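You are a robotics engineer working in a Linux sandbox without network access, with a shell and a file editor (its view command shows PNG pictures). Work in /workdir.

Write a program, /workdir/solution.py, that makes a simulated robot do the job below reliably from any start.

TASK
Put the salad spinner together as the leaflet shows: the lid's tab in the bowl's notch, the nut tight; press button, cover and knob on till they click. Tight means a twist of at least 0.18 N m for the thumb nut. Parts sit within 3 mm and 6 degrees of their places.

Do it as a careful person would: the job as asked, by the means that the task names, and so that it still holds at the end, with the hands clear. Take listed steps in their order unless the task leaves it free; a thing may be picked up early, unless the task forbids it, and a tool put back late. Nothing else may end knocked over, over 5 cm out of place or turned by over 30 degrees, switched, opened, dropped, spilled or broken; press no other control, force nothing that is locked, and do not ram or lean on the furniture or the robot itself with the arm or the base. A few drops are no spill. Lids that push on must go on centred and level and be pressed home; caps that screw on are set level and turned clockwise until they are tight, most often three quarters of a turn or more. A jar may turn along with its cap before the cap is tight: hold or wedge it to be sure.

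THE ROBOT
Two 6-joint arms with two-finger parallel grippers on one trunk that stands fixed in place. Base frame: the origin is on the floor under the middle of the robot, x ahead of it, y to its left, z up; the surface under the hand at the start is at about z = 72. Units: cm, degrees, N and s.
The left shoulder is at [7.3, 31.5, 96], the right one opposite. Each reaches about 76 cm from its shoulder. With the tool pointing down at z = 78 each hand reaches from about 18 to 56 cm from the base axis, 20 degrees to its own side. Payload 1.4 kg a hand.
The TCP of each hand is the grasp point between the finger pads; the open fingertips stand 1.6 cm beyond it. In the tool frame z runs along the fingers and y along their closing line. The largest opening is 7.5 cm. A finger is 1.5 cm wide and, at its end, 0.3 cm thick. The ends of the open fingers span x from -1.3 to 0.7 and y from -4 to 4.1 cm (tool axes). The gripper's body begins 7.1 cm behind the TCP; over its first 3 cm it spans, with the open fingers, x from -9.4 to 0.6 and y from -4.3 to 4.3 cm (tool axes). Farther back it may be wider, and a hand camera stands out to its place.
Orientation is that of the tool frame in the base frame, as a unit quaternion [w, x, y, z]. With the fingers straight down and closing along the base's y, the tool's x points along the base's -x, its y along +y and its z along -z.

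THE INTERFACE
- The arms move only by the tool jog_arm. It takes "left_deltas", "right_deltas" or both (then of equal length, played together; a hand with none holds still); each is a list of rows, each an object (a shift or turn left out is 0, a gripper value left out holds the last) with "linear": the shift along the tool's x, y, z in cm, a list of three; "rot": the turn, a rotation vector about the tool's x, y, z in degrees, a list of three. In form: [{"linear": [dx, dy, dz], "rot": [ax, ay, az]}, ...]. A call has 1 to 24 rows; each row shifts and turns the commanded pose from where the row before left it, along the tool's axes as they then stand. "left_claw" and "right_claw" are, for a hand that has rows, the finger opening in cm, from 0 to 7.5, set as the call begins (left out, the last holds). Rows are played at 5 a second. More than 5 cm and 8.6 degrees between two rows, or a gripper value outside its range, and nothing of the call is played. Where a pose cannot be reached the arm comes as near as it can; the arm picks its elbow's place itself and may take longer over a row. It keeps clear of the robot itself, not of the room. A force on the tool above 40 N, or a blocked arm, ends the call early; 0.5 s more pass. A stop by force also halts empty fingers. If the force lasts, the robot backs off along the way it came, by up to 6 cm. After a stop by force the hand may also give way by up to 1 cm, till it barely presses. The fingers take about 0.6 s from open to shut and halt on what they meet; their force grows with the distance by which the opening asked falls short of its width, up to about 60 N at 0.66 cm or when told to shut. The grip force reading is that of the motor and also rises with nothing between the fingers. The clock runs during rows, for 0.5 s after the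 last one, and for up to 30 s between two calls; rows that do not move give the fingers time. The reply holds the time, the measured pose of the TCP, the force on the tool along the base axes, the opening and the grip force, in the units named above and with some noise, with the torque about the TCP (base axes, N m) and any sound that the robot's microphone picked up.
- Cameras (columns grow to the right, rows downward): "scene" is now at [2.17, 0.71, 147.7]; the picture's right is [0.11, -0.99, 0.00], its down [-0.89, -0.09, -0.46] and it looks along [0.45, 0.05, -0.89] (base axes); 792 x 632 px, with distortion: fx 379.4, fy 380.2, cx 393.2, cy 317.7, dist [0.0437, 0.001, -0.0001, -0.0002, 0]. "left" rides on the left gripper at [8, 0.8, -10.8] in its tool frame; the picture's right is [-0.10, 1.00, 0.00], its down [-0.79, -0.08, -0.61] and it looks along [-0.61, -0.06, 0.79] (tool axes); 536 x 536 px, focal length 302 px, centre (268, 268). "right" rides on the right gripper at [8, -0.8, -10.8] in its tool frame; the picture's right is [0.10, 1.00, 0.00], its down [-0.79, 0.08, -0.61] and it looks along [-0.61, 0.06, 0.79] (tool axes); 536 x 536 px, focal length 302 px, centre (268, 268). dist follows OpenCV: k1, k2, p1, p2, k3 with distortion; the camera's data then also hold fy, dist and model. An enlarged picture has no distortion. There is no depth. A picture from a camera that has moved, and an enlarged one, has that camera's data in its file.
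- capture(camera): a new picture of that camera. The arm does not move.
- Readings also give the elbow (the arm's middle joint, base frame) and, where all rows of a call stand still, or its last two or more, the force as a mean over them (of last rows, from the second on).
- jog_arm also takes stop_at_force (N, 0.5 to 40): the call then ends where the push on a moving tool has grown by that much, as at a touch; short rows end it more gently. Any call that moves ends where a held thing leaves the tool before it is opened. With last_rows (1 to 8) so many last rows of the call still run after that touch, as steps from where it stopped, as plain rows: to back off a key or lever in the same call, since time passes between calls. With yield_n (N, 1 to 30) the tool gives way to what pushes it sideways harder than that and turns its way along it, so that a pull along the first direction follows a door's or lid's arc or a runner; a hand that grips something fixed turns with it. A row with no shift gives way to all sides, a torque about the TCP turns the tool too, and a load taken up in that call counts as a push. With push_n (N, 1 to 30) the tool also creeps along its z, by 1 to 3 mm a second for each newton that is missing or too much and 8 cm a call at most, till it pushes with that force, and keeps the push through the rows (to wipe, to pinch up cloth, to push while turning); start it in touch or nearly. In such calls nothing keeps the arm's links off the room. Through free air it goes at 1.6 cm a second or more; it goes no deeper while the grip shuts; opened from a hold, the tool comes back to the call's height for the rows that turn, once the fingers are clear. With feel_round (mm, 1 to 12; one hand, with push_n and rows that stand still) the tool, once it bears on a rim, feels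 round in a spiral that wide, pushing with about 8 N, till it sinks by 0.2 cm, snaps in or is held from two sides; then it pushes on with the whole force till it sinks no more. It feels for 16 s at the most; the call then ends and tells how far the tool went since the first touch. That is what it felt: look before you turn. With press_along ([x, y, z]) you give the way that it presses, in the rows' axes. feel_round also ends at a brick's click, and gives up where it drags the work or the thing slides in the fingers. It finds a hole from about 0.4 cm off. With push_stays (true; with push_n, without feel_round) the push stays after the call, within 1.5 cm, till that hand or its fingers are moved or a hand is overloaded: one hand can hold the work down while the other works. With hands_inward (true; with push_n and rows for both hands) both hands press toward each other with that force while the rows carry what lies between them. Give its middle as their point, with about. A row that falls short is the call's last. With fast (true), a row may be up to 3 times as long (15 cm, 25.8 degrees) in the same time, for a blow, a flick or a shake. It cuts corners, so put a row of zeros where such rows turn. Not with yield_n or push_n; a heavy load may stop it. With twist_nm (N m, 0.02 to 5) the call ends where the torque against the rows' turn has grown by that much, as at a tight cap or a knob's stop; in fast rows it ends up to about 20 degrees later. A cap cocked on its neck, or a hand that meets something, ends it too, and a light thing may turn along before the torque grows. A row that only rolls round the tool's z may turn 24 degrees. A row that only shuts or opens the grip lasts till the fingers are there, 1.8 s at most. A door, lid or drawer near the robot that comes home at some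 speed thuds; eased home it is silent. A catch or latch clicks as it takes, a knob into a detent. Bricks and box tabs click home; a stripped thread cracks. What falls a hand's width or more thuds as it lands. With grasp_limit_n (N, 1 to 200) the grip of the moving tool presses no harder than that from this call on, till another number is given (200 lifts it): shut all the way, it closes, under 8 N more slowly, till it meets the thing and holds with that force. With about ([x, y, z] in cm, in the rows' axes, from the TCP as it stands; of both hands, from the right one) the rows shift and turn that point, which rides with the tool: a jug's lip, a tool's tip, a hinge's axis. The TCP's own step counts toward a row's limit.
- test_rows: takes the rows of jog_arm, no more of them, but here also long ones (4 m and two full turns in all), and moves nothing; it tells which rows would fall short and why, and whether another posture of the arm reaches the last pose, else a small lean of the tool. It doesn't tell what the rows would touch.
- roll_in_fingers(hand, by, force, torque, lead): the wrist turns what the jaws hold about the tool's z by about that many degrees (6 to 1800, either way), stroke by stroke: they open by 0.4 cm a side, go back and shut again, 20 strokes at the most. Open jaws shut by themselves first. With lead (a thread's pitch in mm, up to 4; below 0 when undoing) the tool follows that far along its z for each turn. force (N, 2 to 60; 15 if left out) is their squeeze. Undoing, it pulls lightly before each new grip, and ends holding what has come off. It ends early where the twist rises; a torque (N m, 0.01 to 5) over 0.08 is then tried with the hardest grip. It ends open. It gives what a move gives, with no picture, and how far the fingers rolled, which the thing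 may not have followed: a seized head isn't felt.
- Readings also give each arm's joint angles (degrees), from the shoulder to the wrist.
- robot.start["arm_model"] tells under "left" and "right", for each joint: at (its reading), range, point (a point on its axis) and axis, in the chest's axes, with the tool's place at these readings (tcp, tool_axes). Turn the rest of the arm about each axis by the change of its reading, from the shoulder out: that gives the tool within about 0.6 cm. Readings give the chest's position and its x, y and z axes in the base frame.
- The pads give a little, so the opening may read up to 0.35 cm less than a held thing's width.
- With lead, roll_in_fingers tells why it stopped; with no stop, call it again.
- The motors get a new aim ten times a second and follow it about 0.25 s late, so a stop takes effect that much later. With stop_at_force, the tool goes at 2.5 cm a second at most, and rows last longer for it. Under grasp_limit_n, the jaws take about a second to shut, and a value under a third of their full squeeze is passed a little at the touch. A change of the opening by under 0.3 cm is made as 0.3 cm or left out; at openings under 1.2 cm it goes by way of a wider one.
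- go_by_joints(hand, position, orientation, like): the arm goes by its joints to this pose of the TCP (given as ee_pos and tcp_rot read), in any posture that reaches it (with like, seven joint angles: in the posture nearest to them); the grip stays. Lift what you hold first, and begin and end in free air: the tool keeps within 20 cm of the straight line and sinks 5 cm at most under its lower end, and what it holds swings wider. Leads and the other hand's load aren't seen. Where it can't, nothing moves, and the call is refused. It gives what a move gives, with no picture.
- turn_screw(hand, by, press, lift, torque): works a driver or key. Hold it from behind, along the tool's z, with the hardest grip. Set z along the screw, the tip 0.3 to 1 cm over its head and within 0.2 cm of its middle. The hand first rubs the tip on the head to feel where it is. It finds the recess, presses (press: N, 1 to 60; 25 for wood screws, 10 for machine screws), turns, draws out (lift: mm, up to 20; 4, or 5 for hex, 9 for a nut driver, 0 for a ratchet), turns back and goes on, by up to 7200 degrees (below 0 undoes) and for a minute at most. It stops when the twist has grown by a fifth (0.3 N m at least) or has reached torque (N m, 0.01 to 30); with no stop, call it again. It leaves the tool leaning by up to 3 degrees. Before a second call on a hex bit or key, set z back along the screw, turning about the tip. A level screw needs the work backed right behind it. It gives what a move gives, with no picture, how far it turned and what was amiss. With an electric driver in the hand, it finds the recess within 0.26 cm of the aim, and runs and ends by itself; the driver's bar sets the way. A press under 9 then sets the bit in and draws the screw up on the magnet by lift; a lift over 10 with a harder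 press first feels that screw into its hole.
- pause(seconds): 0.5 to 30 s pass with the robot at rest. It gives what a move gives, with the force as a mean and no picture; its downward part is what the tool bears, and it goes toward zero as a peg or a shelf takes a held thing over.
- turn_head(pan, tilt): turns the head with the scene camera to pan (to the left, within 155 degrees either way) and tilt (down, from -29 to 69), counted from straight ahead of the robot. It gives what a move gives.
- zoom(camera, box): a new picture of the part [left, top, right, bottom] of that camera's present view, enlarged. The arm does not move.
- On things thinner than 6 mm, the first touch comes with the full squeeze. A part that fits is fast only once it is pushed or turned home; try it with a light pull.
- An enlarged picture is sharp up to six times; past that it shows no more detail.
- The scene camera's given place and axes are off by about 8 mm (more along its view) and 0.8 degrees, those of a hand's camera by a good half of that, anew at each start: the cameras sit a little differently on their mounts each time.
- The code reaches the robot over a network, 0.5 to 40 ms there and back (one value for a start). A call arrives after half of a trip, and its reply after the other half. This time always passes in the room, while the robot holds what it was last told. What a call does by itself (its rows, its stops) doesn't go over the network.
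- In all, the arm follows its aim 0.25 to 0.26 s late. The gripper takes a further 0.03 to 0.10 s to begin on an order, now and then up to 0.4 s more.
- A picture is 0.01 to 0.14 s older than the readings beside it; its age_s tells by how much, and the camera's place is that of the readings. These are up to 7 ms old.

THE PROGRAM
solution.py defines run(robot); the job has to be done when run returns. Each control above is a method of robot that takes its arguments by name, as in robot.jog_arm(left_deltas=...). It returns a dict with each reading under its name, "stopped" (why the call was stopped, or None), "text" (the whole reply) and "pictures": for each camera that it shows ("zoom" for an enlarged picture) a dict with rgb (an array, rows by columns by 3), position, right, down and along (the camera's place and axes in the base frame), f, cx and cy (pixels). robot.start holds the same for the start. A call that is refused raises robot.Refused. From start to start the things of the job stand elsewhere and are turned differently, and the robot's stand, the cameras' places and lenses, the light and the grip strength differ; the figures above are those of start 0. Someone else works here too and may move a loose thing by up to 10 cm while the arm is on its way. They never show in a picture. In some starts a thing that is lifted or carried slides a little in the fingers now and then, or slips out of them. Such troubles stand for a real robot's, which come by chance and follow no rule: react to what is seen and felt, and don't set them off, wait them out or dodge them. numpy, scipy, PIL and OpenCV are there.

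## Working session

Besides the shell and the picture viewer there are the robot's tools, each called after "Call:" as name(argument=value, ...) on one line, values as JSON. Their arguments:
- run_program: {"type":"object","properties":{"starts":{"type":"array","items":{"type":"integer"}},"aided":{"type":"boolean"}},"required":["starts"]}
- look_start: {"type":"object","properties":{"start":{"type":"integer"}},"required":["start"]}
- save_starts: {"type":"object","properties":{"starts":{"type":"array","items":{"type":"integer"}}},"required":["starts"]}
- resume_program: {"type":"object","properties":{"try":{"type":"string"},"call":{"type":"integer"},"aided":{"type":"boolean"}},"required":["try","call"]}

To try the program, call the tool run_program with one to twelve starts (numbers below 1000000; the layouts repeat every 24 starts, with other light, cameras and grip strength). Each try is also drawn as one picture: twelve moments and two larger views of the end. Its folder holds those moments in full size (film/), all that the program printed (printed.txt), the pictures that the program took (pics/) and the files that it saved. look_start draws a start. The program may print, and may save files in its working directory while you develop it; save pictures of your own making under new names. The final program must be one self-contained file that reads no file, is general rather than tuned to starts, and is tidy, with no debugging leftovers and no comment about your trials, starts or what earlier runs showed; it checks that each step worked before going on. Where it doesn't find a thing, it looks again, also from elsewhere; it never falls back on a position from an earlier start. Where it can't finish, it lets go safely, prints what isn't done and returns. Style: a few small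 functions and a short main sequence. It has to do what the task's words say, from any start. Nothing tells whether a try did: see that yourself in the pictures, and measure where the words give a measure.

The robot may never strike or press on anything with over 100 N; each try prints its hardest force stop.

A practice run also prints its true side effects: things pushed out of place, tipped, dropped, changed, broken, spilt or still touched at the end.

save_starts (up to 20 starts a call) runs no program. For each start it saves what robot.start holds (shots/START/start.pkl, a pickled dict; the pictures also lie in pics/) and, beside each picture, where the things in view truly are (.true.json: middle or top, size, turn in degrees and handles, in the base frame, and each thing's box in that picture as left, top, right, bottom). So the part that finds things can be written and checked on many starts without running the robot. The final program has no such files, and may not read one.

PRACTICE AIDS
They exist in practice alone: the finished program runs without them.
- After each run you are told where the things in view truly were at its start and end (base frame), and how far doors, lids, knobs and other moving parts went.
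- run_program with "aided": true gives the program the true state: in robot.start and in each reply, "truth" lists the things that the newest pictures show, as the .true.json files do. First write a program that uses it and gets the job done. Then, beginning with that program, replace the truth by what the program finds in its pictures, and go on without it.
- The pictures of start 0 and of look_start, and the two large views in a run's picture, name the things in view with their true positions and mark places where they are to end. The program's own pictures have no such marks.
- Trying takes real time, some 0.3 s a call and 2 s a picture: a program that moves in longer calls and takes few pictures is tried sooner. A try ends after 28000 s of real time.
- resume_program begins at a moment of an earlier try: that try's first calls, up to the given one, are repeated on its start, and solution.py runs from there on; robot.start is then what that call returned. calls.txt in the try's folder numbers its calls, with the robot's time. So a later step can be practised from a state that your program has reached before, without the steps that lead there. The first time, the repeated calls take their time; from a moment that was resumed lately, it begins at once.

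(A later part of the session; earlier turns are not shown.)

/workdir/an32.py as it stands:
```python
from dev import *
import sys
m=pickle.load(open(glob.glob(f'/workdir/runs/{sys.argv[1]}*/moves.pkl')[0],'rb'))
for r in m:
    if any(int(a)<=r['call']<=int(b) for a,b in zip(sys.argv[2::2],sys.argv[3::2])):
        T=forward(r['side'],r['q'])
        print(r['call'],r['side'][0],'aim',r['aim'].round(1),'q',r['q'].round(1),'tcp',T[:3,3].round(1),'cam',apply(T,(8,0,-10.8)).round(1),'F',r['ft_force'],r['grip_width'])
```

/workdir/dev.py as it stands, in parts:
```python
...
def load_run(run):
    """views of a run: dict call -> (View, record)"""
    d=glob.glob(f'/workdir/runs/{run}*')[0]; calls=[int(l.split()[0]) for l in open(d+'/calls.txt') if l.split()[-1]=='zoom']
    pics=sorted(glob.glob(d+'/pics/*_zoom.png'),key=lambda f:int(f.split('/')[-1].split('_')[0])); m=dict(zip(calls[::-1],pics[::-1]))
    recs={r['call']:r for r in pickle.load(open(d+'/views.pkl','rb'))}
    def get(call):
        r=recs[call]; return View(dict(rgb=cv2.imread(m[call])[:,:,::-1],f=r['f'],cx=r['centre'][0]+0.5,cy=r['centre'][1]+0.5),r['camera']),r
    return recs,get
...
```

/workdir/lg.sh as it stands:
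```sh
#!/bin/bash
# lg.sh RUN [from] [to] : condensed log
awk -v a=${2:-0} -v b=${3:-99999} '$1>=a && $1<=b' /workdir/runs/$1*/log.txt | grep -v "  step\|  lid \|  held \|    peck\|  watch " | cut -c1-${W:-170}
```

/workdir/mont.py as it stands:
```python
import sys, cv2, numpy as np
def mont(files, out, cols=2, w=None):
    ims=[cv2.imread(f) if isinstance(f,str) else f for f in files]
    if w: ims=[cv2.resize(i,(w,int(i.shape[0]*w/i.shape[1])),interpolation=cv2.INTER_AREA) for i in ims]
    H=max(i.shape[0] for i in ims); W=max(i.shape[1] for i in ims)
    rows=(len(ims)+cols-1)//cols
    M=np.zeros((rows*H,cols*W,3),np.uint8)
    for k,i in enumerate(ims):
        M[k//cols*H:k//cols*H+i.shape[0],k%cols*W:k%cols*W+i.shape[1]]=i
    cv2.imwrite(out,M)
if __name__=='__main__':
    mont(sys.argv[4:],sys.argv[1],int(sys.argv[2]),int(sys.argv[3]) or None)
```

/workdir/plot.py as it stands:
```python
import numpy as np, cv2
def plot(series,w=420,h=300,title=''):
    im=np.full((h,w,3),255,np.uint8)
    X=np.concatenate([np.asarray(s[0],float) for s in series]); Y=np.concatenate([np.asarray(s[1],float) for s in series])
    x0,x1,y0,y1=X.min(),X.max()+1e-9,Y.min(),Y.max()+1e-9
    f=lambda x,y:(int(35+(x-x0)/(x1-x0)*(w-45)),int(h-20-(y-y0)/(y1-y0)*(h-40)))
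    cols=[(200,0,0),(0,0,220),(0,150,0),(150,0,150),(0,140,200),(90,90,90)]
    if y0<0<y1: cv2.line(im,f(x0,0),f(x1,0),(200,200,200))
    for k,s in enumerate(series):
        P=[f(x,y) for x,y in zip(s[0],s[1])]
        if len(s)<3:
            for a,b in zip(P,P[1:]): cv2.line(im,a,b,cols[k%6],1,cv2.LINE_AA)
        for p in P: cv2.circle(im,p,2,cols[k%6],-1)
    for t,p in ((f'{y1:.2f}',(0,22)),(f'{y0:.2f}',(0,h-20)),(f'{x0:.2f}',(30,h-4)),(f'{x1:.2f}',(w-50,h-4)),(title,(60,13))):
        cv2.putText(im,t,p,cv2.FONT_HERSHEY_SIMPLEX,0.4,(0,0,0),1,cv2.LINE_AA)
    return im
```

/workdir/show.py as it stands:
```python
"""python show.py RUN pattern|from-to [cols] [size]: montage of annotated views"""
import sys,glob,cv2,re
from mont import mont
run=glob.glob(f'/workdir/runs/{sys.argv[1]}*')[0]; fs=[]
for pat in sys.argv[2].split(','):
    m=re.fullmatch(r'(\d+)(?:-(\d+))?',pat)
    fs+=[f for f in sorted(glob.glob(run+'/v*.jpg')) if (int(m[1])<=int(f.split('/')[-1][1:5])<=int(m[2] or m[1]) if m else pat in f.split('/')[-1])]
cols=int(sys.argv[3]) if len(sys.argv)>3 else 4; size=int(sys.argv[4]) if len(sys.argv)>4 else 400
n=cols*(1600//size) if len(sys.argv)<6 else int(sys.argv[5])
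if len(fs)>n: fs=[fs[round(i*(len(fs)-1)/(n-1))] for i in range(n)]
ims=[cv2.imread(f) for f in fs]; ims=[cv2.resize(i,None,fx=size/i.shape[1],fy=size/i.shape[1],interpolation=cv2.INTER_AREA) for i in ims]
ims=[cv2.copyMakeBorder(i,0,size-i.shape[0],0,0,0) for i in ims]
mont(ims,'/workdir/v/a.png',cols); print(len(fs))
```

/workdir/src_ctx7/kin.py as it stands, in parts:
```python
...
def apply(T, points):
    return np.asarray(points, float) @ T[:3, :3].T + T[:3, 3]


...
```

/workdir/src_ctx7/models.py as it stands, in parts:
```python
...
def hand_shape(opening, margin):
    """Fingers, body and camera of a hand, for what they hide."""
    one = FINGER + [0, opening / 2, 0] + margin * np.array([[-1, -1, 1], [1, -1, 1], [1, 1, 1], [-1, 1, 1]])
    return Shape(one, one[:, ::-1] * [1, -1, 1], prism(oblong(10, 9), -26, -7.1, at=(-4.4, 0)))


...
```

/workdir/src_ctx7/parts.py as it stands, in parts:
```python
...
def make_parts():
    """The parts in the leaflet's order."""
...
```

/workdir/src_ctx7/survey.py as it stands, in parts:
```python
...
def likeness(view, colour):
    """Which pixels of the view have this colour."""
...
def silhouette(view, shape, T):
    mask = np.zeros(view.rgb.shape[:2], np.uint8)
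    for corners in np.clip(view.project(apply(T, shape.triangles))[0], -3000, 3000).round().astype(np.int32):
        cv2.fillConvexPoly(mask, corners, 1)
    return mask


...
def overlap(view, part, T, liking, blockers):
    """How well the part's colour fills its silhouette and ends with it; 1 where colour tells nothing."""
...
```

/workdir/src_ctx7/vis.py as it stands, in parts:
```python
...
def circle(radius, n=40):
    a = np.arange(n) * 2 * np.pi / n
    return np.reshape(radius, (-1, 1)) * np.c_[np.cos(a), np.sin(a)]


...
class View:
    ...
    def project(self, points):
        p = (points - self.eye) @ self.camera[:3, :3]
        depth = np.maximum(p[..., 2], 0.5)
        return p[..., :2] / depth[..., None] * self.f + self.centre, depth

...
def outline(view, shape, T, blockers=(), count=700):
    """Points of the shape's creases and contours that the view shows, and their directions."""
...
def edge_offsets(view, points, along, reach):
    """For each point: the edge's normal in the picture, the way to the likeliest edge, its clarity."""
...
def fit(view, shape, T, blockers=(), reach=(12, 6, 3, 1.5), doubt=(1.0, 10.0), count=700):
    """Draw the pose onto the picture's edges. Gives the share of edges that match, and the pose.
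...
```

View /workdir/v/a.png

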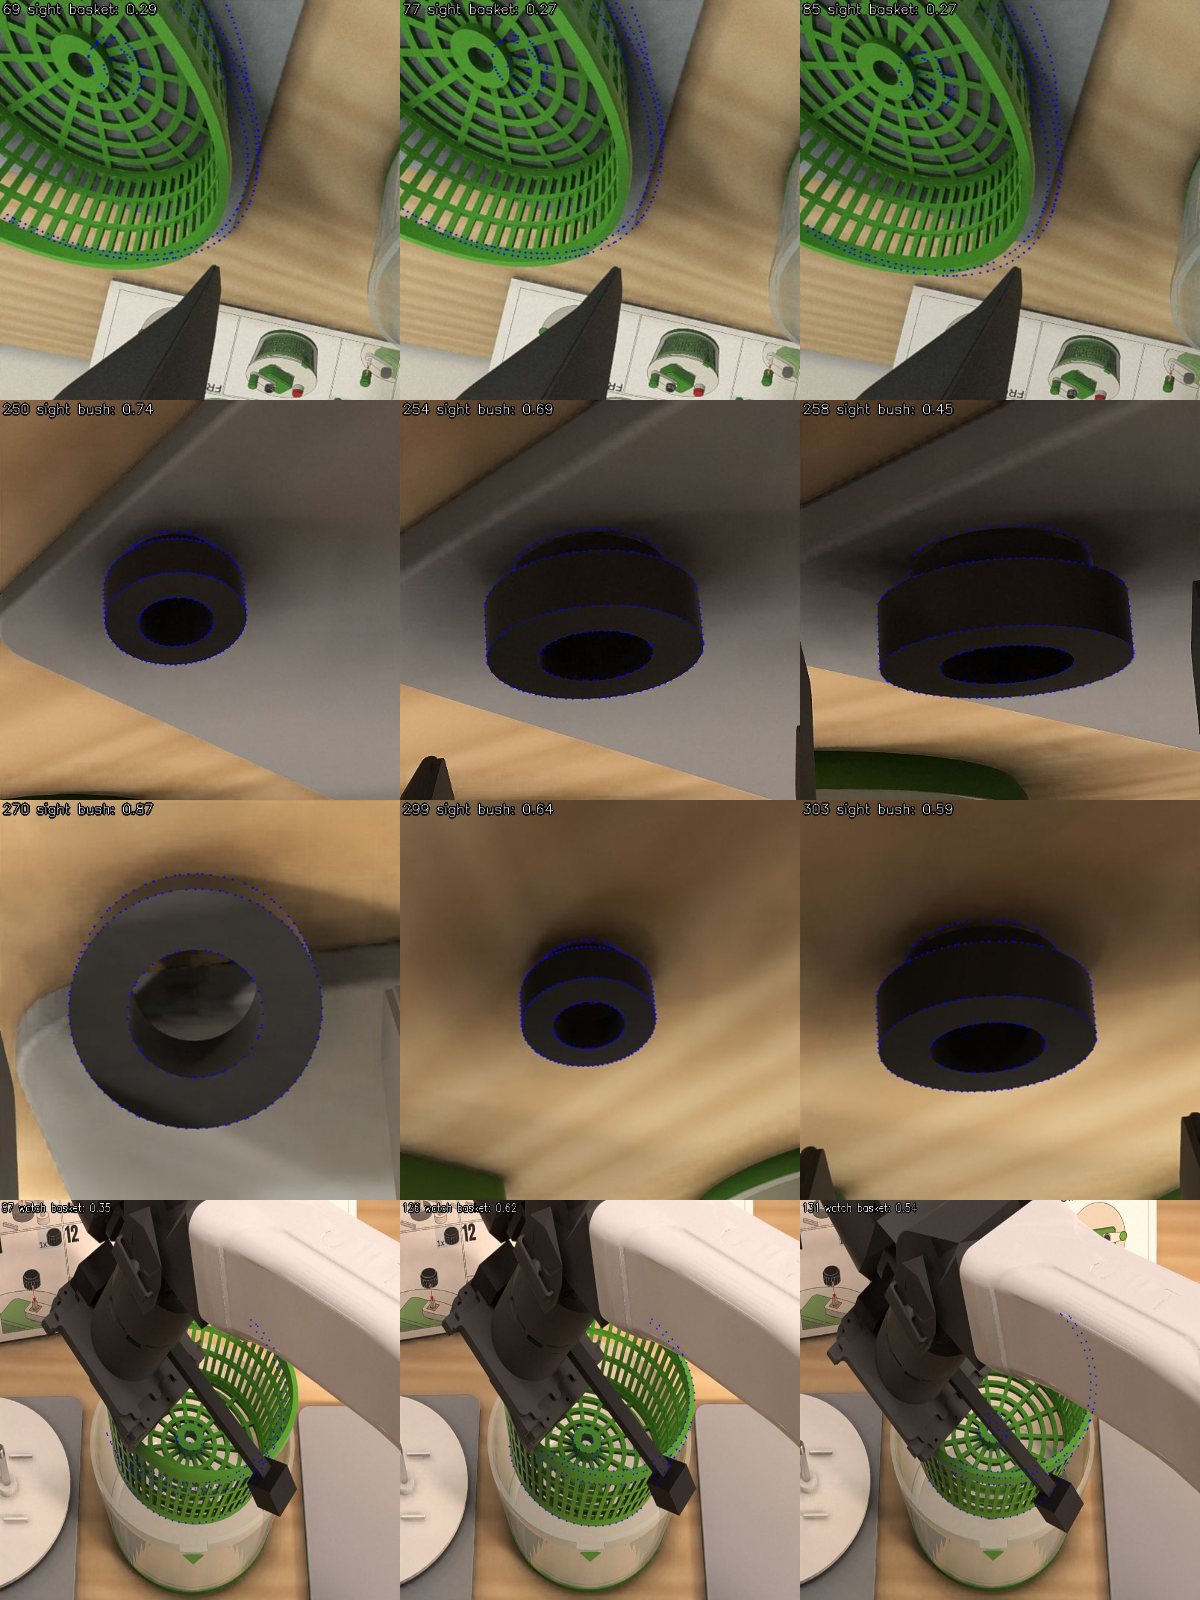

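```bash
cd /workdir && head -36 runs/049_start7/log.txt | cut -c1-200 | grep -v "find [a-z]*  *[a-z]* \[" ; python show.py 049_start7 bowl 4 400 12
```

```text
   6   11    REPLY capture ['taken']
   8   11   find basket [ 57.  -32.7  76. ] 0.90 (55.78 -33.15 72.38 t0.3 y2.6)
  12   11   find lid [55.8 14.7 73.8] 0.85 (56.86 15.58 73.63 t0.4 y-88.1)
  14   11   find bowl [ 54.09 -12.4   76.97] 0.81 (54.03 -12.38 72.03 t0.0 y-90.0)
  16   11   find cover [ 33.9 -25.5  74.5] 0.95 (34.41 -25.49 72.53 t8.3 y50.8)
  18   11   find crank [ 39.6 -38.7  73.2] 0.90 (37.43 -36.31 73.10 t0.2 y-49.1)
  22   11   find knob [63.9 30.  73.7] 0.89 (62.23 28.40 73.83 t86.9 y49.3)
  24   11   find button [45.  31.5 73.6] 0.96 (44.70 31.35 72.53 t0.1 y-1.8)
  26   11   find bush [40.2  5.7 73.2] 0.95 (40.10 5.55 72.89 t0.2 y2.4)
  30   11   find nut [65.4 63.  73.2] 0.05 (65.46 63.35 75.33 t4.5 y0.4)
  31   11   find nut [66.  52.8 73.2] 0.03 (65.82 52.91 75.75 t15.5 y0.1)
  32   11   find nut [ 36.3 -55.2  73.2] 0.91 (37.22 -57.02 71.43 t31.2 y-10.3)
  36   30   lens 0.85 [ 0.5   0.29 -0.03  0.25  0.04 -0.14]
  37   30   bowl 0.68 (56.74 -15.02 75.90 t5.9 y-89.6)
  37   30    learn left error [-2.71  2.64 -3.87  5.21  2.82] offsets [-0.43  1.22  1.71  2.64  1.96 -0.54 -0.78  0.21 -0.42]
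  40   34   lens 0.89 [ 0.01 -0.   -0.03  0.09  0.03 -0.04]
  41   34   bowl 0.72 (53.38 -11.79 70.28 t1.6 y-85.6)
  41   34    learn left error [ 0.71 -0.67  1.55 -0.38 -1.6 ] offsets [-0.8   0.6   0.9   2.8   2.94  1.02 -0.82 -0.05 -0.29]
  44   38   lens 0.83 [-0.   -0.    0.02  0.04  0.05 -0.03]
  45   38   bowl 0.72 (51.07 -10.27 67.69 t7.0 y-88.7)
  45   38    learn left error [ 3.04 -2.14  4.55 -3.8  -5.89] offsets [ 1.42 -3.05 -0.43  2.87 -0.07 -8.34 -1.31 -1.24 -1.08]
  51   53   lens 0.80 [ 0.33 -0.17 -0.18 -0.2   0.05  0.17]
  52   53   bowl 0.73 (55.17 -7.45 72.43 t2.2 y-92.7)
  52   53    learn right error [-1.14 -4.92 -0.4   0.3   2.18] offsets [-2.33 -0.11  0.35  1.72  0.86 -0.83 -0.4  -2.88  0.03]
  55   56   lens 0.80 [-0.    0.   -0.02 -0.11  0.08  0.09]
  56   56   bowl 0.74 (53.39 -11.50 72.10 t0.9 y-89.6)
  56   56    learn right error [ 0.68 -0.93 -0.1  -0.78 -0.32] offsets [-2.65 -0.06  0.4   1.86  1.47  2.73  0.13 -3.34  0.02]
  59   59   lens 0.88 [-0.    0.   -0.   -0.07  0.06  0.03]
  60   59   bowl 0.79 (54.12 -12.42 72.25 t0.1 y-88.1)
  60   59    learn right error [-0.08 -0.01 -0.24 -0.08  0.1 ] offsets [-2.63  0.01  0.41  1.93  1.47  2.74  0.13 -3.33 -0.07]
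  62   65 == checkpoint survey real 65 cpu 17
  63   65   track bowl 0.09 [-0.03  0.91 -0.2  -0.    0.31  0.  ]
  64   65   track bowl 0.76 [-1.04  4.59 -0.   -0.02 -0.11  0.  ]
12
```

View /workdir/v/a.png

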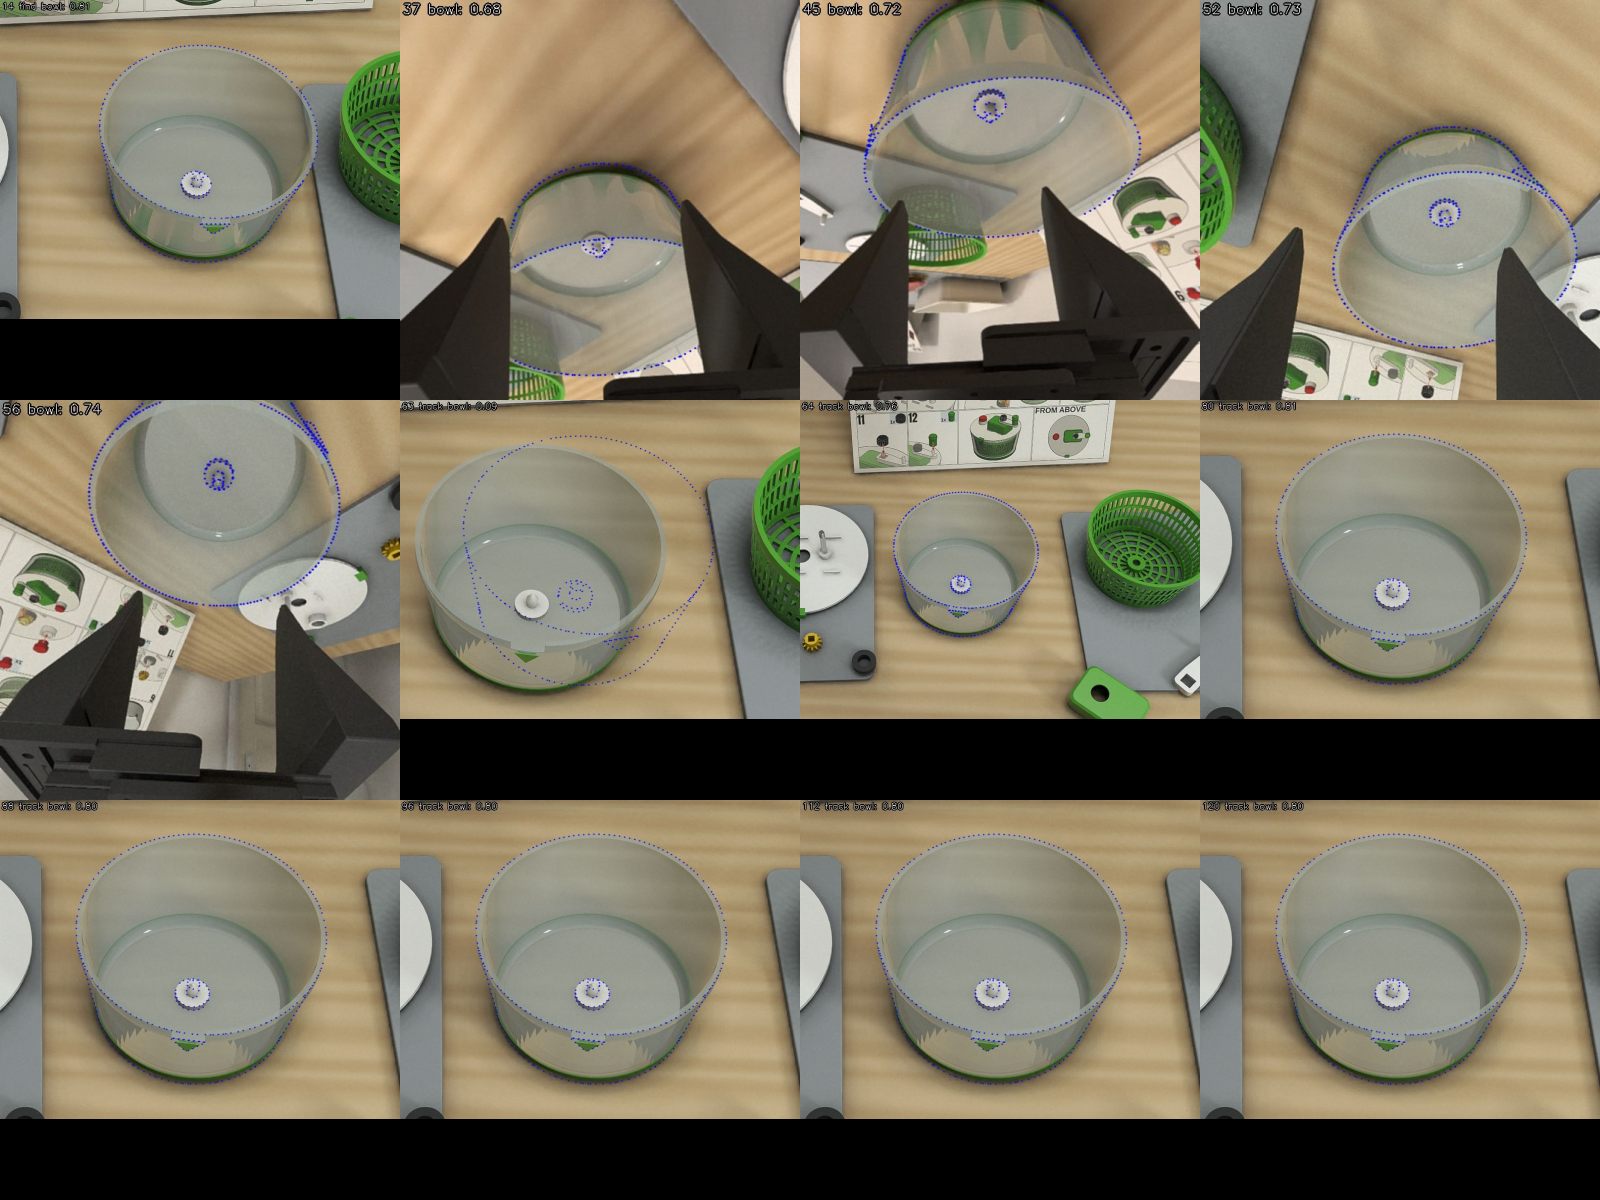

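```bash
cd /workdir && python an32.py 049_start7 33 62; sed -n '33,52p' runs/049_start7/calls.txt | tr '\n' ';'; python show.py 049_start7 37,41,45 3 530 3; for r in 0 4 10; do grep -h "learn" runs/049_start$r/log.txt | cut -c1-150; echo; done
```

```text
33 l aim [-39.9  67.2 -71.7  -4.    0.9  -0.7] q [-26.6  56.3 -59.6 -11.    0.2  -0. ] tcp [50.5  7.8 93.7] cam [ 41.2  12.4 102.2] F [-5.2, 2.9, -2.6] 7.49
34 l aim [-39.9  67.2 -71.7  -4.    0.9  -0.7] q [-39.7  63.7 -64.6 -12.4   0.3  -0.2] tcp [45.5 -2.7 89.7] cam [37.6  3.8 98.4] F [0.2, -1.6, -0.5] 7.49
35 l aim [-41.7  68.6 -72.   -5.    0.9  -0.7] q [-41.4  66.7 -67.7 -14.9   0.4  -0.1] tcp [45.8 -5.  88.5] cam [37.8  2.  96.7] F [-8.0, 6.5, -4.3] 7.49
38 l aim [-41.1  65.4 -72.4 -18.6   4.8  13.2] q [-41.3  63.9 -66.9 -20.6   3.8  11.6] tcp [47.9 -6.5 91.1] cam [37.8 -0.7 97.8] F [-1.4, 0.6, -1.0] 7.49
39 l aim [-41.1  64.9 -72.  -20.7   5.4  15.4] q [-41.2  63.6 -66.2 -21.6   4.5  14.2] tcp [48.1 -6.6 91.1] cam [37.7 -1.2 97.6] F [-7.2, 5.4, -3.8] 7.49
42 l aim [-38.3  69.6 -72.3 -32.5 -13.1 -15.1] q [-38.4  71.9 -64.8 -29.7 -13.  -14.4] tcp [49.3 -7.7 83.5] cam [43.4  2.5 89.8] F [-20.6, 14.7, -6.2] 7.49
43 l aim [-38.3  69.2 -72.  -33.  -13.1 -15.1] q [-38.4  73.3 -69.2 -29.5 -13.  -14.4] tcp [50.2 -8.5 84.5] cam [44.1  2.  90.2] F [-6.7, 6.3, -3.5] 7.49
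46 l aim [48.2  1.1 -0.9 -9.3  0.6  0.5] q [  5.9  37.5 -35.  -17.   -6.3  -7.2] tcp [50.5 33.3 97.6] cam [ 40.   34.4 105.8] F [5.4, 0.2, 2.2] 7.49
47 l aim [48.2  1.1 -0.9 -9.3  0.6  0.5] q [ 47.8   1.5  -1.  -10.3   0.   -0.3] tcp [ 24.1  50.  103.8] cam [ 17.5  42.8 113. ] F [2.0, 2.3, 3.0] 7.49
48 l aim [50.3 -0.7  0.9 -8.9  0.9  0.9] q [50.1  0.6 -0.3 -9.6  0.1 -0.2] tcp [ 22.9  50.2 103.8] cam [ 16.7  42.8 113.2] F [1.9, 2.3, 2.2] 7.49
49 r aim [ 18.2  32.4 -19.4 -24.   -0.9  -1.1] q [ 18.1  31.3 -18.2 -23.1  -0.   -1.3] tcp [ 44.8 -17.2  94.4] cam [ 35.4 -20.1 103.7] F [-5.0, -1.2, -2.5] 7.49
50 r aim [ 20.5  33.5 -20.  -24.4  -0.9  -1.1] q [ 20.   32.3 -18.8 -23.5  -0.1  -1.4] tcp [ 44.7 -15.8  94. ] cam [ 35.4 -19.  103.3] F [-4.2, -0.6, -1.3] 7.49
53 r aim [ 24.5  36.5 -17.5 -41.8   4.6  11.1] q [ 24.   35.4 -18.5 -40.6   3.8  10. ] tcp [ 49.9 -10.1  92.4] cam [ 40.2 -16.7  99. ] F [0.6, -0.5, 1.9] 7.49
54 r aim [ 25.2  37.1 -17.5 -44.8   5.3  13.1] q [ 24.8  35.9 -18.5 -43.3   4.2  12. ] tcp [50.6 -9.  92.2] cam [ 41.  -16.2  98.4] F [0.3, 0.4, 1.5] 7.49
57 r aim [ 28.9  30.9  -5.7 -62.  -12.6 -18.1] q [ 28.5  32.9  -6.9 -59.9 -11.2 -16.3] tcp [51.7 -7.5 90.6] cam [39.  -9.5 94.7] F [4.6, 2.5, 0.0] 7.49
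58 r aim [ 29.3  30.5  -4.4 -63.8 -14.3 -21.2] q [ 28.7  32.5  -5.5 -62.3 -12.9 -19.9] tcp [52.  -7.4 90.6] cam [39.2 -8.6 94.3] F [4.6, 0.9, 0.1] 7.49
61 r aim [-47.4   0.1   0.8 -10.8   0.5   0.1] q [-47.1   1.8  -0.6 -12.2  -0.7  -0.8] tcp [ 24.7 -50.4 103.4] cam [ 18.2 -43.  112.5] F [2.4, -2.2, 1.2] 7.49
62 r aim [-50.3  -1.    1.   -8.9   0.9   0.9] q [-49.7  -0.3   0.3 -10.   -0.1  -0.1] tcp [ 22.9 -50.  104. ] cam [ 16.7 -42.5 113.2] F [3.3, -1.1, 2.9] 7.49
33 27.9 s jog_arm;34 29.4 s jog_arm;35 30.2 s go_by_joints;36 30.2 s zoom;37 30.3 s zoom;38 33.3 s jog_arm;39 34.1 s go_by_joints;40 34.1 s zoom;41 34.1 s zoom;42 37.2 s jog_arm;43 38.0 s go_by_joints;44 38.0 s zoom;45 38.0 s zoom;46 44.1 s jog_arm;47 47.4 s jog_arm;48 48.2 s go_by_joints;49 52.5 s jog_arm;50 53.2 s go_by_joints;51 53.2 s zoom;52 53.3 s zoom;3
  34   24    learn left error [-0.9   0.86  1.64  0.83 -0.09] offsets [-0.08 -0.96 -1.    2.2   0.78 -0.11 -0.55  0.16  0.56]
  38   28    learn left error [-0.34 -0.54 -0.24 -1.45  0.01] offsets [-0.14 -0.79 -0.68  1.68  1.13  3.45 -0.93  0.01  0.61]
  42   31    learn left error [ 0.4   0.16 -0.55  0.45 -3.43] offsets [-0.22 -0.81  0.14 -0.29  0.11 -0.62 -1.39  0.35  0.48]
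  49   45    learn right error [-1.72  1.29 -0.15  1.34  0.71] offsets [ 0.56  0.05  0.04 -0.37  1.5  -0.02 -0.94 -0.07 -0.09]
  53   47    learn right error [ 0.11 -0.07 -0.01 -0.37 -0.31] offsets [ 0.48  0.03  0.06 -0.3   1.5   1.11 -0.91 -0.07 -0.1 ]
  57   50    learn right error [-0.   -0.43 -0.25 -0.39  0.26] offsets [ 0.31  0.03  0.38 -0.3   1.72  1.82 -0.86 -0.13 -0.1 ]

  36   30    learn left error [ 1.05  0.74  0.02  1.95 -2.08] offsets [-0.27  0.01 -0.05 -0.46  2.75 -0.4  -0.13 -0.22 -0.02]
  40   33    learn left error [-0.01  0.18 -0.11  0.26  0.07] offsets [-0.15  0.07  0.   -0.47  2.64 -1.21 -0.11 -0.19 -0.01]
  44   36    learn left error [-0.16 -0.21 -0.21  0.31  0.05] offsets [-0.4   0.19 -0.11 -0.29  2.72 -1.22 -0.05 -0.22 -0.1 ]
  51   51    learn right error [-0.58 -0.13 -0.39  0.48  2.34] offsets [-0.41  0.12  0.16  1.62  1.39 -0.27  0.98 -0.01  0.11]
  55   54    learn right error [-0.09 -0.02 -0.27 -0.3  -0.03] offsets [-0.41  0.18  0.34  1.53  1.35  0.11  0.94  0.06  0.05]
  59   57    learn right error [ 0.04 -0.27 -0.11 -0.12  0.19] offsets [-0.56  0.17  0.39  1.63  1.45  0.41  1.    0.03  0.  ]

  37   29    learn left error [ 0.27  1.09 -0.28  1.51 -0.05] offsets [ 0.12  0.08  0.16  0.53  1.29 -0.14  0.2  -0.    0.  ]
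  41   32    learn left error [ 0.33 -0.04 -0.06 -0.1  -0.09] offsets [ 0.06  0.31 -0.49  0.83  1.27 -0.17  0.4   0.09 -0.13]
  45   35    learn left error [-0.33  0.02 -0.08  0.48  0.17] offsets [-0.11  0.29 -0.02  0.66  1.46 -0.1   0.35  0.07  0.01]
  52   50    learn right error [ 0.07 -0.96 -0.55 -2.06  1.79] offsets [-0.14  0.16  0.27  2.11 -0.89  0.03  1.37  0.66  0.15]
  56   53    learn right error [-0.25 -0.07 -0.24 -0.39  0.18] offsets [-0.16  0.15  0.74  1.96 -1.02  0.08  1.3   0.79  0.2 ]
  60   56    learn right error [-0.   -0.15 -0.08  0.06  0.39] offsets [-0.23  0.21  0.72  2.13 -0.91  0.06  1.38  0.73  0.19]
```

View /workdir/v/a.png

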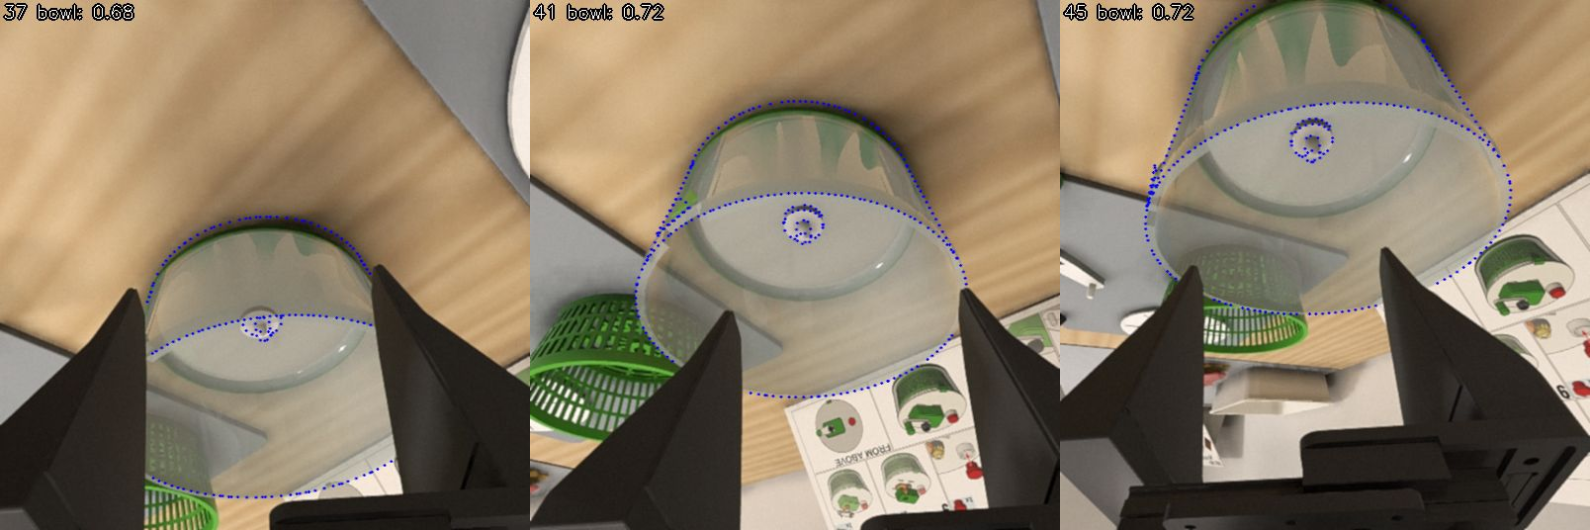

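```bash
cd /workdir && cat > an35.py <<'EOF'
from dev import *
P=make_parts(); ims=[]
for run,calls in (('049_start4',(250,254,258)),('049_start10',(299,303,306))):
    recs,get=load_run(run)
    for c in calls:
        v,r=get(c); T=r['items'][0][1]; part=P['bush']; a=r['arms'][0]; bl=[(hand_shape(a[1],0.08),a[0])]
        sc,T2=fit(v,part.shape,T,bl,(3,1.8),(0.2,8)); lk=likeness(v,'black')
        local,along=outline(v,part.shape,T2,bl); n,way,cl=edge_offsets(v,apply(T2,local),along@T2[:3,:3].T,1.8)
        print(run,c,'f %.0f'%v.f,'edge %.2f'%sc,'overlap %.2f'%overlap(v,part,T2,lk,bl),'clarity %.2f'%cl.mean(),'way rms %.2f'%np.sqrt(np.average(way**2,weights=cl)),'median',np.median(v.smooth.max(2)),'part',np.median(v.smooth.max(2)[silhouette(v,part.shape,T2)>0]))
        im=np.clip(v.rgb[:,:,::-1]*3.0,0,255).astype(np.uint8); e=cv2.Canny(lk.astype(np.uint8)*255,50,100); im[e>0]=(0,255,0)
        for u,k,w in zip(v.project(apply(T2,local))[0],cl,way): cv2.circle(im,tuple(u.round().astype(int)),1,(0,0,255) if k<0.5 else (255,0,255) if abs(w)>1 else (255,255,0),-1)
        ims.append(im)
mont(ims,'v/a.png',3)
EOF
python an35.py
```

```text
049_start4 250 f 847 edge 0.85 overlap 0.87 clarity 0.94 way rms 0.90 median 103.06838 part 30.763596
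049_start4 254 f 1255 edge 0.84 overlap 0.81 clarity 0.89 way rms 0.56 median 77.72509 part 25.547165
049_start4 258 f 1420 edge 0.85 overlap 0.53 clarity 0.91 way rms 0.64 median 60.302155 part 21.912682
049_start10 299 f 861 edge 0.85 overlap 0.75 clarity 0.94 way rms 0.78 median 115.0345 part 29.456268
049_start10 303 f 1274 edge 0.85 overlap 0.69 clarity 0.92 way rms 0.73 median 92.029564 part 22.463413
049_start10 306 f 1408 edge 0.82 overlap 0.52 clarity 0.91 way rms 0.81 median 67.48789 part 16.32547
```

View /workdir/v/a.png

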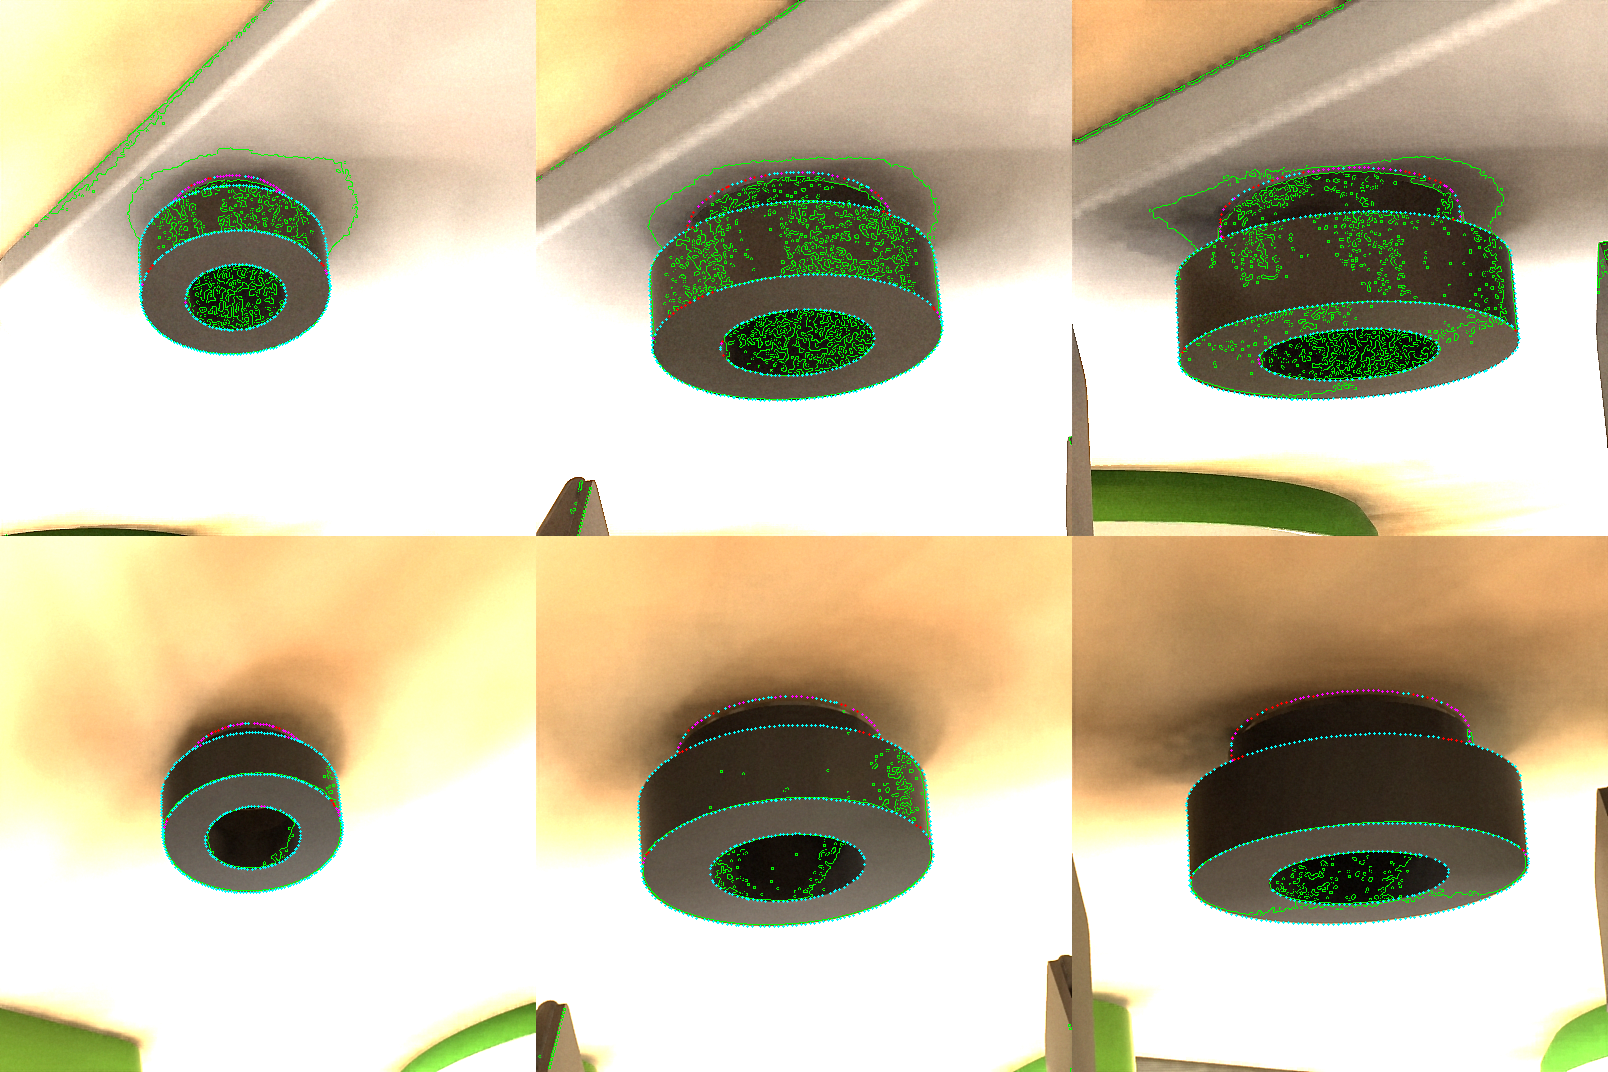

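```bash
cd /workdir && grep -n "MISHAP\|checkpoint\|INSPECT\|REPLY" runs/049_start0/log.txt | cut -c1-170 | cut -d: -f2-; W=150 ./lg.sh 049_start0 | awk '/plan cover/{f=1} /checkpoint cover/{f=0} f' | grep -v "sight\|checkpoint"
```

```text
   6    9    REPLY capture ['taken']
  60   59 == checkpoint survey real 59 cpu 16
  78   80 == checkpoint held basket real 72 cpu 19
 104   98 == checkpoint down basket real 90 cpu 21
 112  110   INSPECT basket 0.84 (53.55 8.70 72.94 t0.0 y16.1) [0.06 0.03 0.13] yaw -0.05
 112  110 == checkpoint basket real 97 cpu 21
 133  133 == checkpoint held drive plate real 109 cpu 23
 155  150 == checkpoint down drive plate real 124 cpu 25
 163  162   INSPECT drive plate 0.81 (53.54 8.64 80.73 t0.0 y30.2) [0.12 0.06 0.11] yaw 0.01
 163  162 == checkpoint drive plate real 131 cpu 26
 184  189 == checkpoint held lid real 148 cpu 30
 212  210 == checkpoint down lid real 169 cpu 32
 220  221   INSPECT lid 0.85 (53.56 8.60 82.31 t0.0 y-89.5) [0.07 0.05 0.12] yaw 0.28
 220  221 == checkpoint lid real 175 cpu 33
 240  243 == checkpoint held bush real 190 cpu 35
 266  263 == checkpoint down bush real 211 cpu 38
 271  267   INSPECT bush 0.86 (53.50 8.64 81.75 t0.3 y-14.4) [0.05 0.01 0.17] yaw 0.40
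 274  276 == checkpoint bush real 219 cpu 39
 296  299 == checkpoint held small gear real 236 cpu 44
 312  314 == checkpoint down small gear real 251 cpu 46
 317  318   INSPECT small gear 0.74 (53.49 8.71 83.21 t0.3 y29.5) [0.14 0.02 0.28] yaw -0.64
 320  326 == checkpoint small gear real 259 cpu 46
 340  348 == checkpoint held large gear real 277 cpu 52
 370  374 == checkpoint down large gear real 308 cpu 56
 375  378   INSPECT large gear 0.52 (53.56 5.14 83.22 t0.1 y-0.1) [0.03 0.02 0.07] yaw -0.65
 378  386 == checkpoint large gear real 315 cpu 57
 398  408 == checkpoint held button real 329 cpu 59
 417  426 == checkpoint down button real 348 cpu 62
 420  428    REPLY go_by_joints ['heard: snap']
 426  433   INSPECT button 0.66 (53.61 14.55 82.33 t0.2 y-25.1) [0.09 0.06 0.12] yaw -0.26
 429  441 == checkpoint button real 358 cpu 63
 454  467 == checkpoint held cover real 384 cpu 68
 466  480   MISHAP cover the lid is out of sight
 508  530 == checkpoint held cover real 441 cpu 77
 589  585 == checkpoint down cover real 514 cpu 84
 598  592    REPLY go_by_joints ['stopped (left hand): the arm was blocked; the commanded pose is now the measured one']
 598  592   MISHAP cover the left arm stopped (left hand): the arm was blocked; the commanded pose is now the measured one
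 637  640 == checkpoint held cover real 571 cpu 90
 687  674 == checkpoint down cover real 615 cpu 96
 694  679    REPLY go_by_joints ['heard: snap']
 700  684   INSPECT cover 0.83 (53.84 6.48 82.32 t0.1 y-89.4) [0.06 0.03 0.18] yaw 0.38
 703  692 == checkpoint cover real 634 cpu 97
 723  715 == checkpoint held crank real 648 cpu 100
 745  734 == checkpoint down crank real 667 cpu 103
 750  738   INSPECT crank 0.85 (53.85 5.10 86.03 t8.3 y-90.9) [0.11 0.24 8.21] yaw -0.97
 750  738   MISHAP crank it does not sit right
 775  774 == checkpoint held crank real 694 cpu 110
 822  805 == checkpoint down crank real 735 cpu 114
 827  809   INSPECT crank 0.88 (53.92 4.94 86.53 t18.5 y-90.5) [0.1  0.09 1.34] yaw -0.63
 830  818 == checkpoint crank real 746 cpu 115
 851  842 == checkpoint held nut real 763 cpu 121
 873  862 == checkpoint down nut real 785 cpu 123
 878  866   INSPECT nut 0.79 (54.06 5.21 87.40 t0.1 y41.0) [0.18 0.07 0.18] yaw 0.36
 881  876 == checkpoint nut real 793 cpu 126
1167 1361    REPLY jog_arm ['stopped in row 12 (right hand): the torque grew by the amount asked; the commanded pose is now the measured one']
1194 1410 == checkpoint tight real 1693 cpu 155
1215 1434 == checkpoint held knob real 1710 cpu 161
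1247 1479 == checkpoint held knob real 1735 cpu 168
1262 1494 == checkpoint down knob real 1750 cpu 171
1267 1498    REPLY go_by_joints ['heard: snap']
1273 1503   INSPECT knob 0.93 (52.32 -0.44 86.71 t0.3 y-161.4) [0.02 0.01 0.73] yaw 0.28
1276 1511 == checkpoint knob real 1761 cpu 172
 432  441   plan cover left home cost 4.95 q [-23.94  33.91  35.79 -96.29 -30.35 -43.41] [-17.6   58.89 -39.91 -32.44 -37.7  -66.44] grip [-0.77  0.  
 449  462   at grip [-0.02  0.06 -0.18 -1.05 -0.04  0.12]
 451  465   gripped 5.75 want 5.80 [-0.05  0.08 -0.21 -0.92  0.09  0.23]
 462  476   align [-0.35  0.13 -0.67  1.   -4.27  0.09]
 464  478   align [ 0.26  1.47  1.16 -0.62 -3.01  1.74]
 477  494   laid (38.62 8.18 72.53 t1.2 y-78.5) lowest 72.44
 485  506   track lid 0.83 [ 0.03 -0.1  -0.01 -0.12 -0.07  0.28]
 486  506   refind cover 0.96 (38.22 8.34 72.10 t0.0 y-75.9)
 487  506   plan cover left home cost 5.38 q [ -22.13   34.68   38.22 -102.63  -34.77  -43.19] [-16.16  57.32 -35.1  -37.05 -42.68 -66.61] grip [-0.88
 503  526   at grip [ 0.19  0.12  0.04 -0.91 -0.6   0.16]
 505  529   gripped 5.75 want 5.80 [ 0.23  0.13  0.01 -0.87 -0.82  0.02]
 515  539   align [-0.11  0.01 -0.11  0.8  -0.    0.36]
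 519  542   PECK cover 5.50 to [-0.18  0.12  4.61  1.17 -3.03  0.31]
 521  543   align [-0.34  0.07 -0.34  0.64  0.24  0.36]
 523  544   align [-0.12 -0.02 -0.29  0.1  -0.79  0.58]
 525  545   align [-0.14 -0.01  0.08  0.04 -0.8   0.55]
 529  547   PECK cover 2.60 to [-0.27  0.12  1.71  0.07 -0.85  0.6 ]
 531  548   align [-0.1  -0.05 -0.45  0.09 -1.06  0.55]
 533  550   align [ 0.18  0.05  0.49  0.32 -2.5   1.08]
 535  551   align [-0.01  0.08  0.11  0.41 -1.08  1.12]
 540  554   PECK cover 1.75 to [-0.27 -0.1   0.7  -0.13  0.15  0.98]
 542  555   align [-0.13  0.07 -0.23  0.52 -1.26  0.41]
 544  556   align [-0.07  0.05  0.09  0.38 -0.99  0.59]
 556  564   PECK cover 0.60 to [-0.17 -0.05  0.38 -0.09 -0.03  0.82]
 558  565   align [-0.04  0.09 -0.37  0.3  -0.16  1.08]
 560  566   align [-0.03  0.04  0.21  0.17 -1.1   0.68]
 572  575   PECK cover 0.60 to [-0.1   0.06  0.39 -0.23 -0.17  0.59]
 574  576   align [-0.05 -0.1  -0.41 -0.2  -0.09  1.05]
 576  577   align [-0.01  0.02 -0.11  0.19 -0.39  0.9 ]
 584  582   PECK cover 0.60 to [ 0.11 -0.06  0.28 -0.76 -0.24  0.71]
 589  585   down [ 0.12 -0.07  0.28 -1.01 -0.2   0.78]
 590  586   press 3 [-6.4, 1.6, 4.7] [-0.09, -0.21, 0.11] dq [ 0.    0.14 -0.22  0.31  0.09  0.  ]
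 591  587   press 6 [-3.3, 0.6, 7.9] [-0.11, -0.24, 0.07] dq [-0.02 -0.13  0.39  0.11  0.29  0.  ]
 592  588   press 9 [-5.9, 2.0, 10.2] [-0.19, -0.35, 0.13] dq [ 0.07 -0.02  0.4   0.21  0.19 -0.1 ]
 593  588   press 12 [-4.3, 1.3, 13.7] [-0.26, -0.42, 0.1] dq [ 0.02 -0.19  0.81  0.11  0.21 -0.2 ]
 594  589   press 15 [-6.7, 2.1, 17.4] [-0.3, -0.56, 0.14] dq [-0.01 -0.03  0.6   0.42  0.29 -0.3 ]
 595  590   press 18 [-4.5, 2.4, 21.3] [-0.32, -0.61, 0.15] dq [ 0.02 -0.13  0.89  0.41  0.3  -0.3 ]
 596  591   press 22 [-4.5, 3.1, 24.7] [-0.4, -0.75, 0.15] dq [ 0.01  0.35  0.48  1.21  0.4  -0.4 ]
 597  591   press 26 [-4.2, 1.1, 27.3] [-0.31, -0.75, 0.0] dq [ 0.02  0.97  0.7   1.32  0.5  -0.6 ]
 598  592    REPLY go_by_joints ['stopped (left hand): the arm was blocked; the commanded pose is now the measured one']
 598  592   MISHAP cover the left arm stopped (left hand): the arm was blocked; the commanded pose is now the measured one
 605  602   laid (38.75 8.07 72.45 t1.2 y-78.3) lowest 72.37
 613  613   track lid 0.84 [ 0.28  0.07 -0.01 -0.23  0.    0.1 ]
 614  613   refind cover 0.95 (38.31 8.19 72.10 t0.0 y-75.7)
 615  613   plan cover left home cost 5.24 q [ -22.34   34.82   38.03 -102.87  -34.58  -42.73] [-16.    58.19 -36.75 -36.13 -42.72 -66.83] grip [-0.88
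 632  635   at grip [-0.08  0.02 -0.09 -1.12  0.6   0.58]
 634  638   gripped 5.75 want 5.80 [-0.1   0.04 -0.2  -1.17  0.66  0.61]
 644  648   align [-0.15  0.04 -0.24  1.05 -0.12  0.39]
 646  650   PECK cover 5.50 to [-0.14  0.16  4.79  1.43 -3.59  0.31]
 649  651   align [ 0.03  0.04  0.01  0.89 -0.63  0.67]
 654  655   PECK cover 2.60 to [ 0.   -0.    1.62  1.03 -1.53  0.84]
 656  656   align [-0.31  0.03 -0.41  1.15  0.3   0.43]
 658  657   align [-0.07  0.03  0.53  0.97 -0.96  0.68]
 660  658   align [ 0.05 -0.06  0.19  0.77 -0.92  0.16]
 665  661   PECK cover 1.75 to [-0.16 -0.08  0.59  0.91 -0.86  0.15]
 667  662   align [-0.1   0.04 -0.39  1.3  -0.28  0.29]
 669  663   align [ 0.02  0.09  0.16  1.33 -0.79  0.83]
 671  664   align [-0.03  0.15  0.08  1.07 -0.51  0.81]
 673  666   align [-0.01 -0.11 -0.13  0.76 -0.42  0.48]
 675  667   align [ 0.03  0.08 -0.09  0.97 -0.86  0.08]
 677  668   align [ 0.03 -0.03 -0.11  1.   -0.61  0.35]
 682  671   PECK cover 0.60 to [ 0.05 -0.06  0.15  0.65 -0.73  0.37]
 687  674   down [ 0.06 -0.06  0.14  0.56 -0.56  0.56]
 688  675   press 3 [-5.2, 0.8, 4.6] [-0.03, -0.02, 0.04] dq [ 0.05 -0.12  0.34  0.04  0.01 -0.01]
 689  676   press 6 [0.3, 1.0, 8.4] [-0.15, 0.08, 0.0] dq [ 0.01 -0.4   1.03 -0.28  0.11  0.08]
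 690  676   press 9 [-1.0, 1.1, 10.8] [-0.13, 0.04, 0.0] dq [ 0.05 -0.28  0.96 -0.06  0.12  0.09]
 691  677   press 12 [-3.3, 1.8, 14.1] [-0.1, 0.0, -0.03] dq [ 0.06 -0.1   0.78  0.27  0.09  0.1 ]
 692  678   press 15 [-3.3, 0.3, 17.6] [-0.11, -0.11, 0.02] dq [ 0.07 -0.04  0.74  0.45  0.09  0.09]
 693  679   press 18 [0.1, 1.2, 21.1] [-0.12, -0.05, 0.0] dq [ 0.07 -0.18  1.17  0.35  0.2   0.09]
 694  679    REPLY go_by_joints ['heard: snap']
 694  679   press 22 [-1.2, 1.7, 24.9] [-0.18, -0.27, -0.02] dq [ 0.13  0.22  0.99  0.78  0.21 -0.01]
 700  684   INSPECT cover 0.83 (53.84 6.48 82.32 t0.1 y-89.4) [0.06 0.03 0.18] yaw 0.38
 700  684    TRUTH cover [55.2, 5.7, 83.8] t0 y-90.0
```

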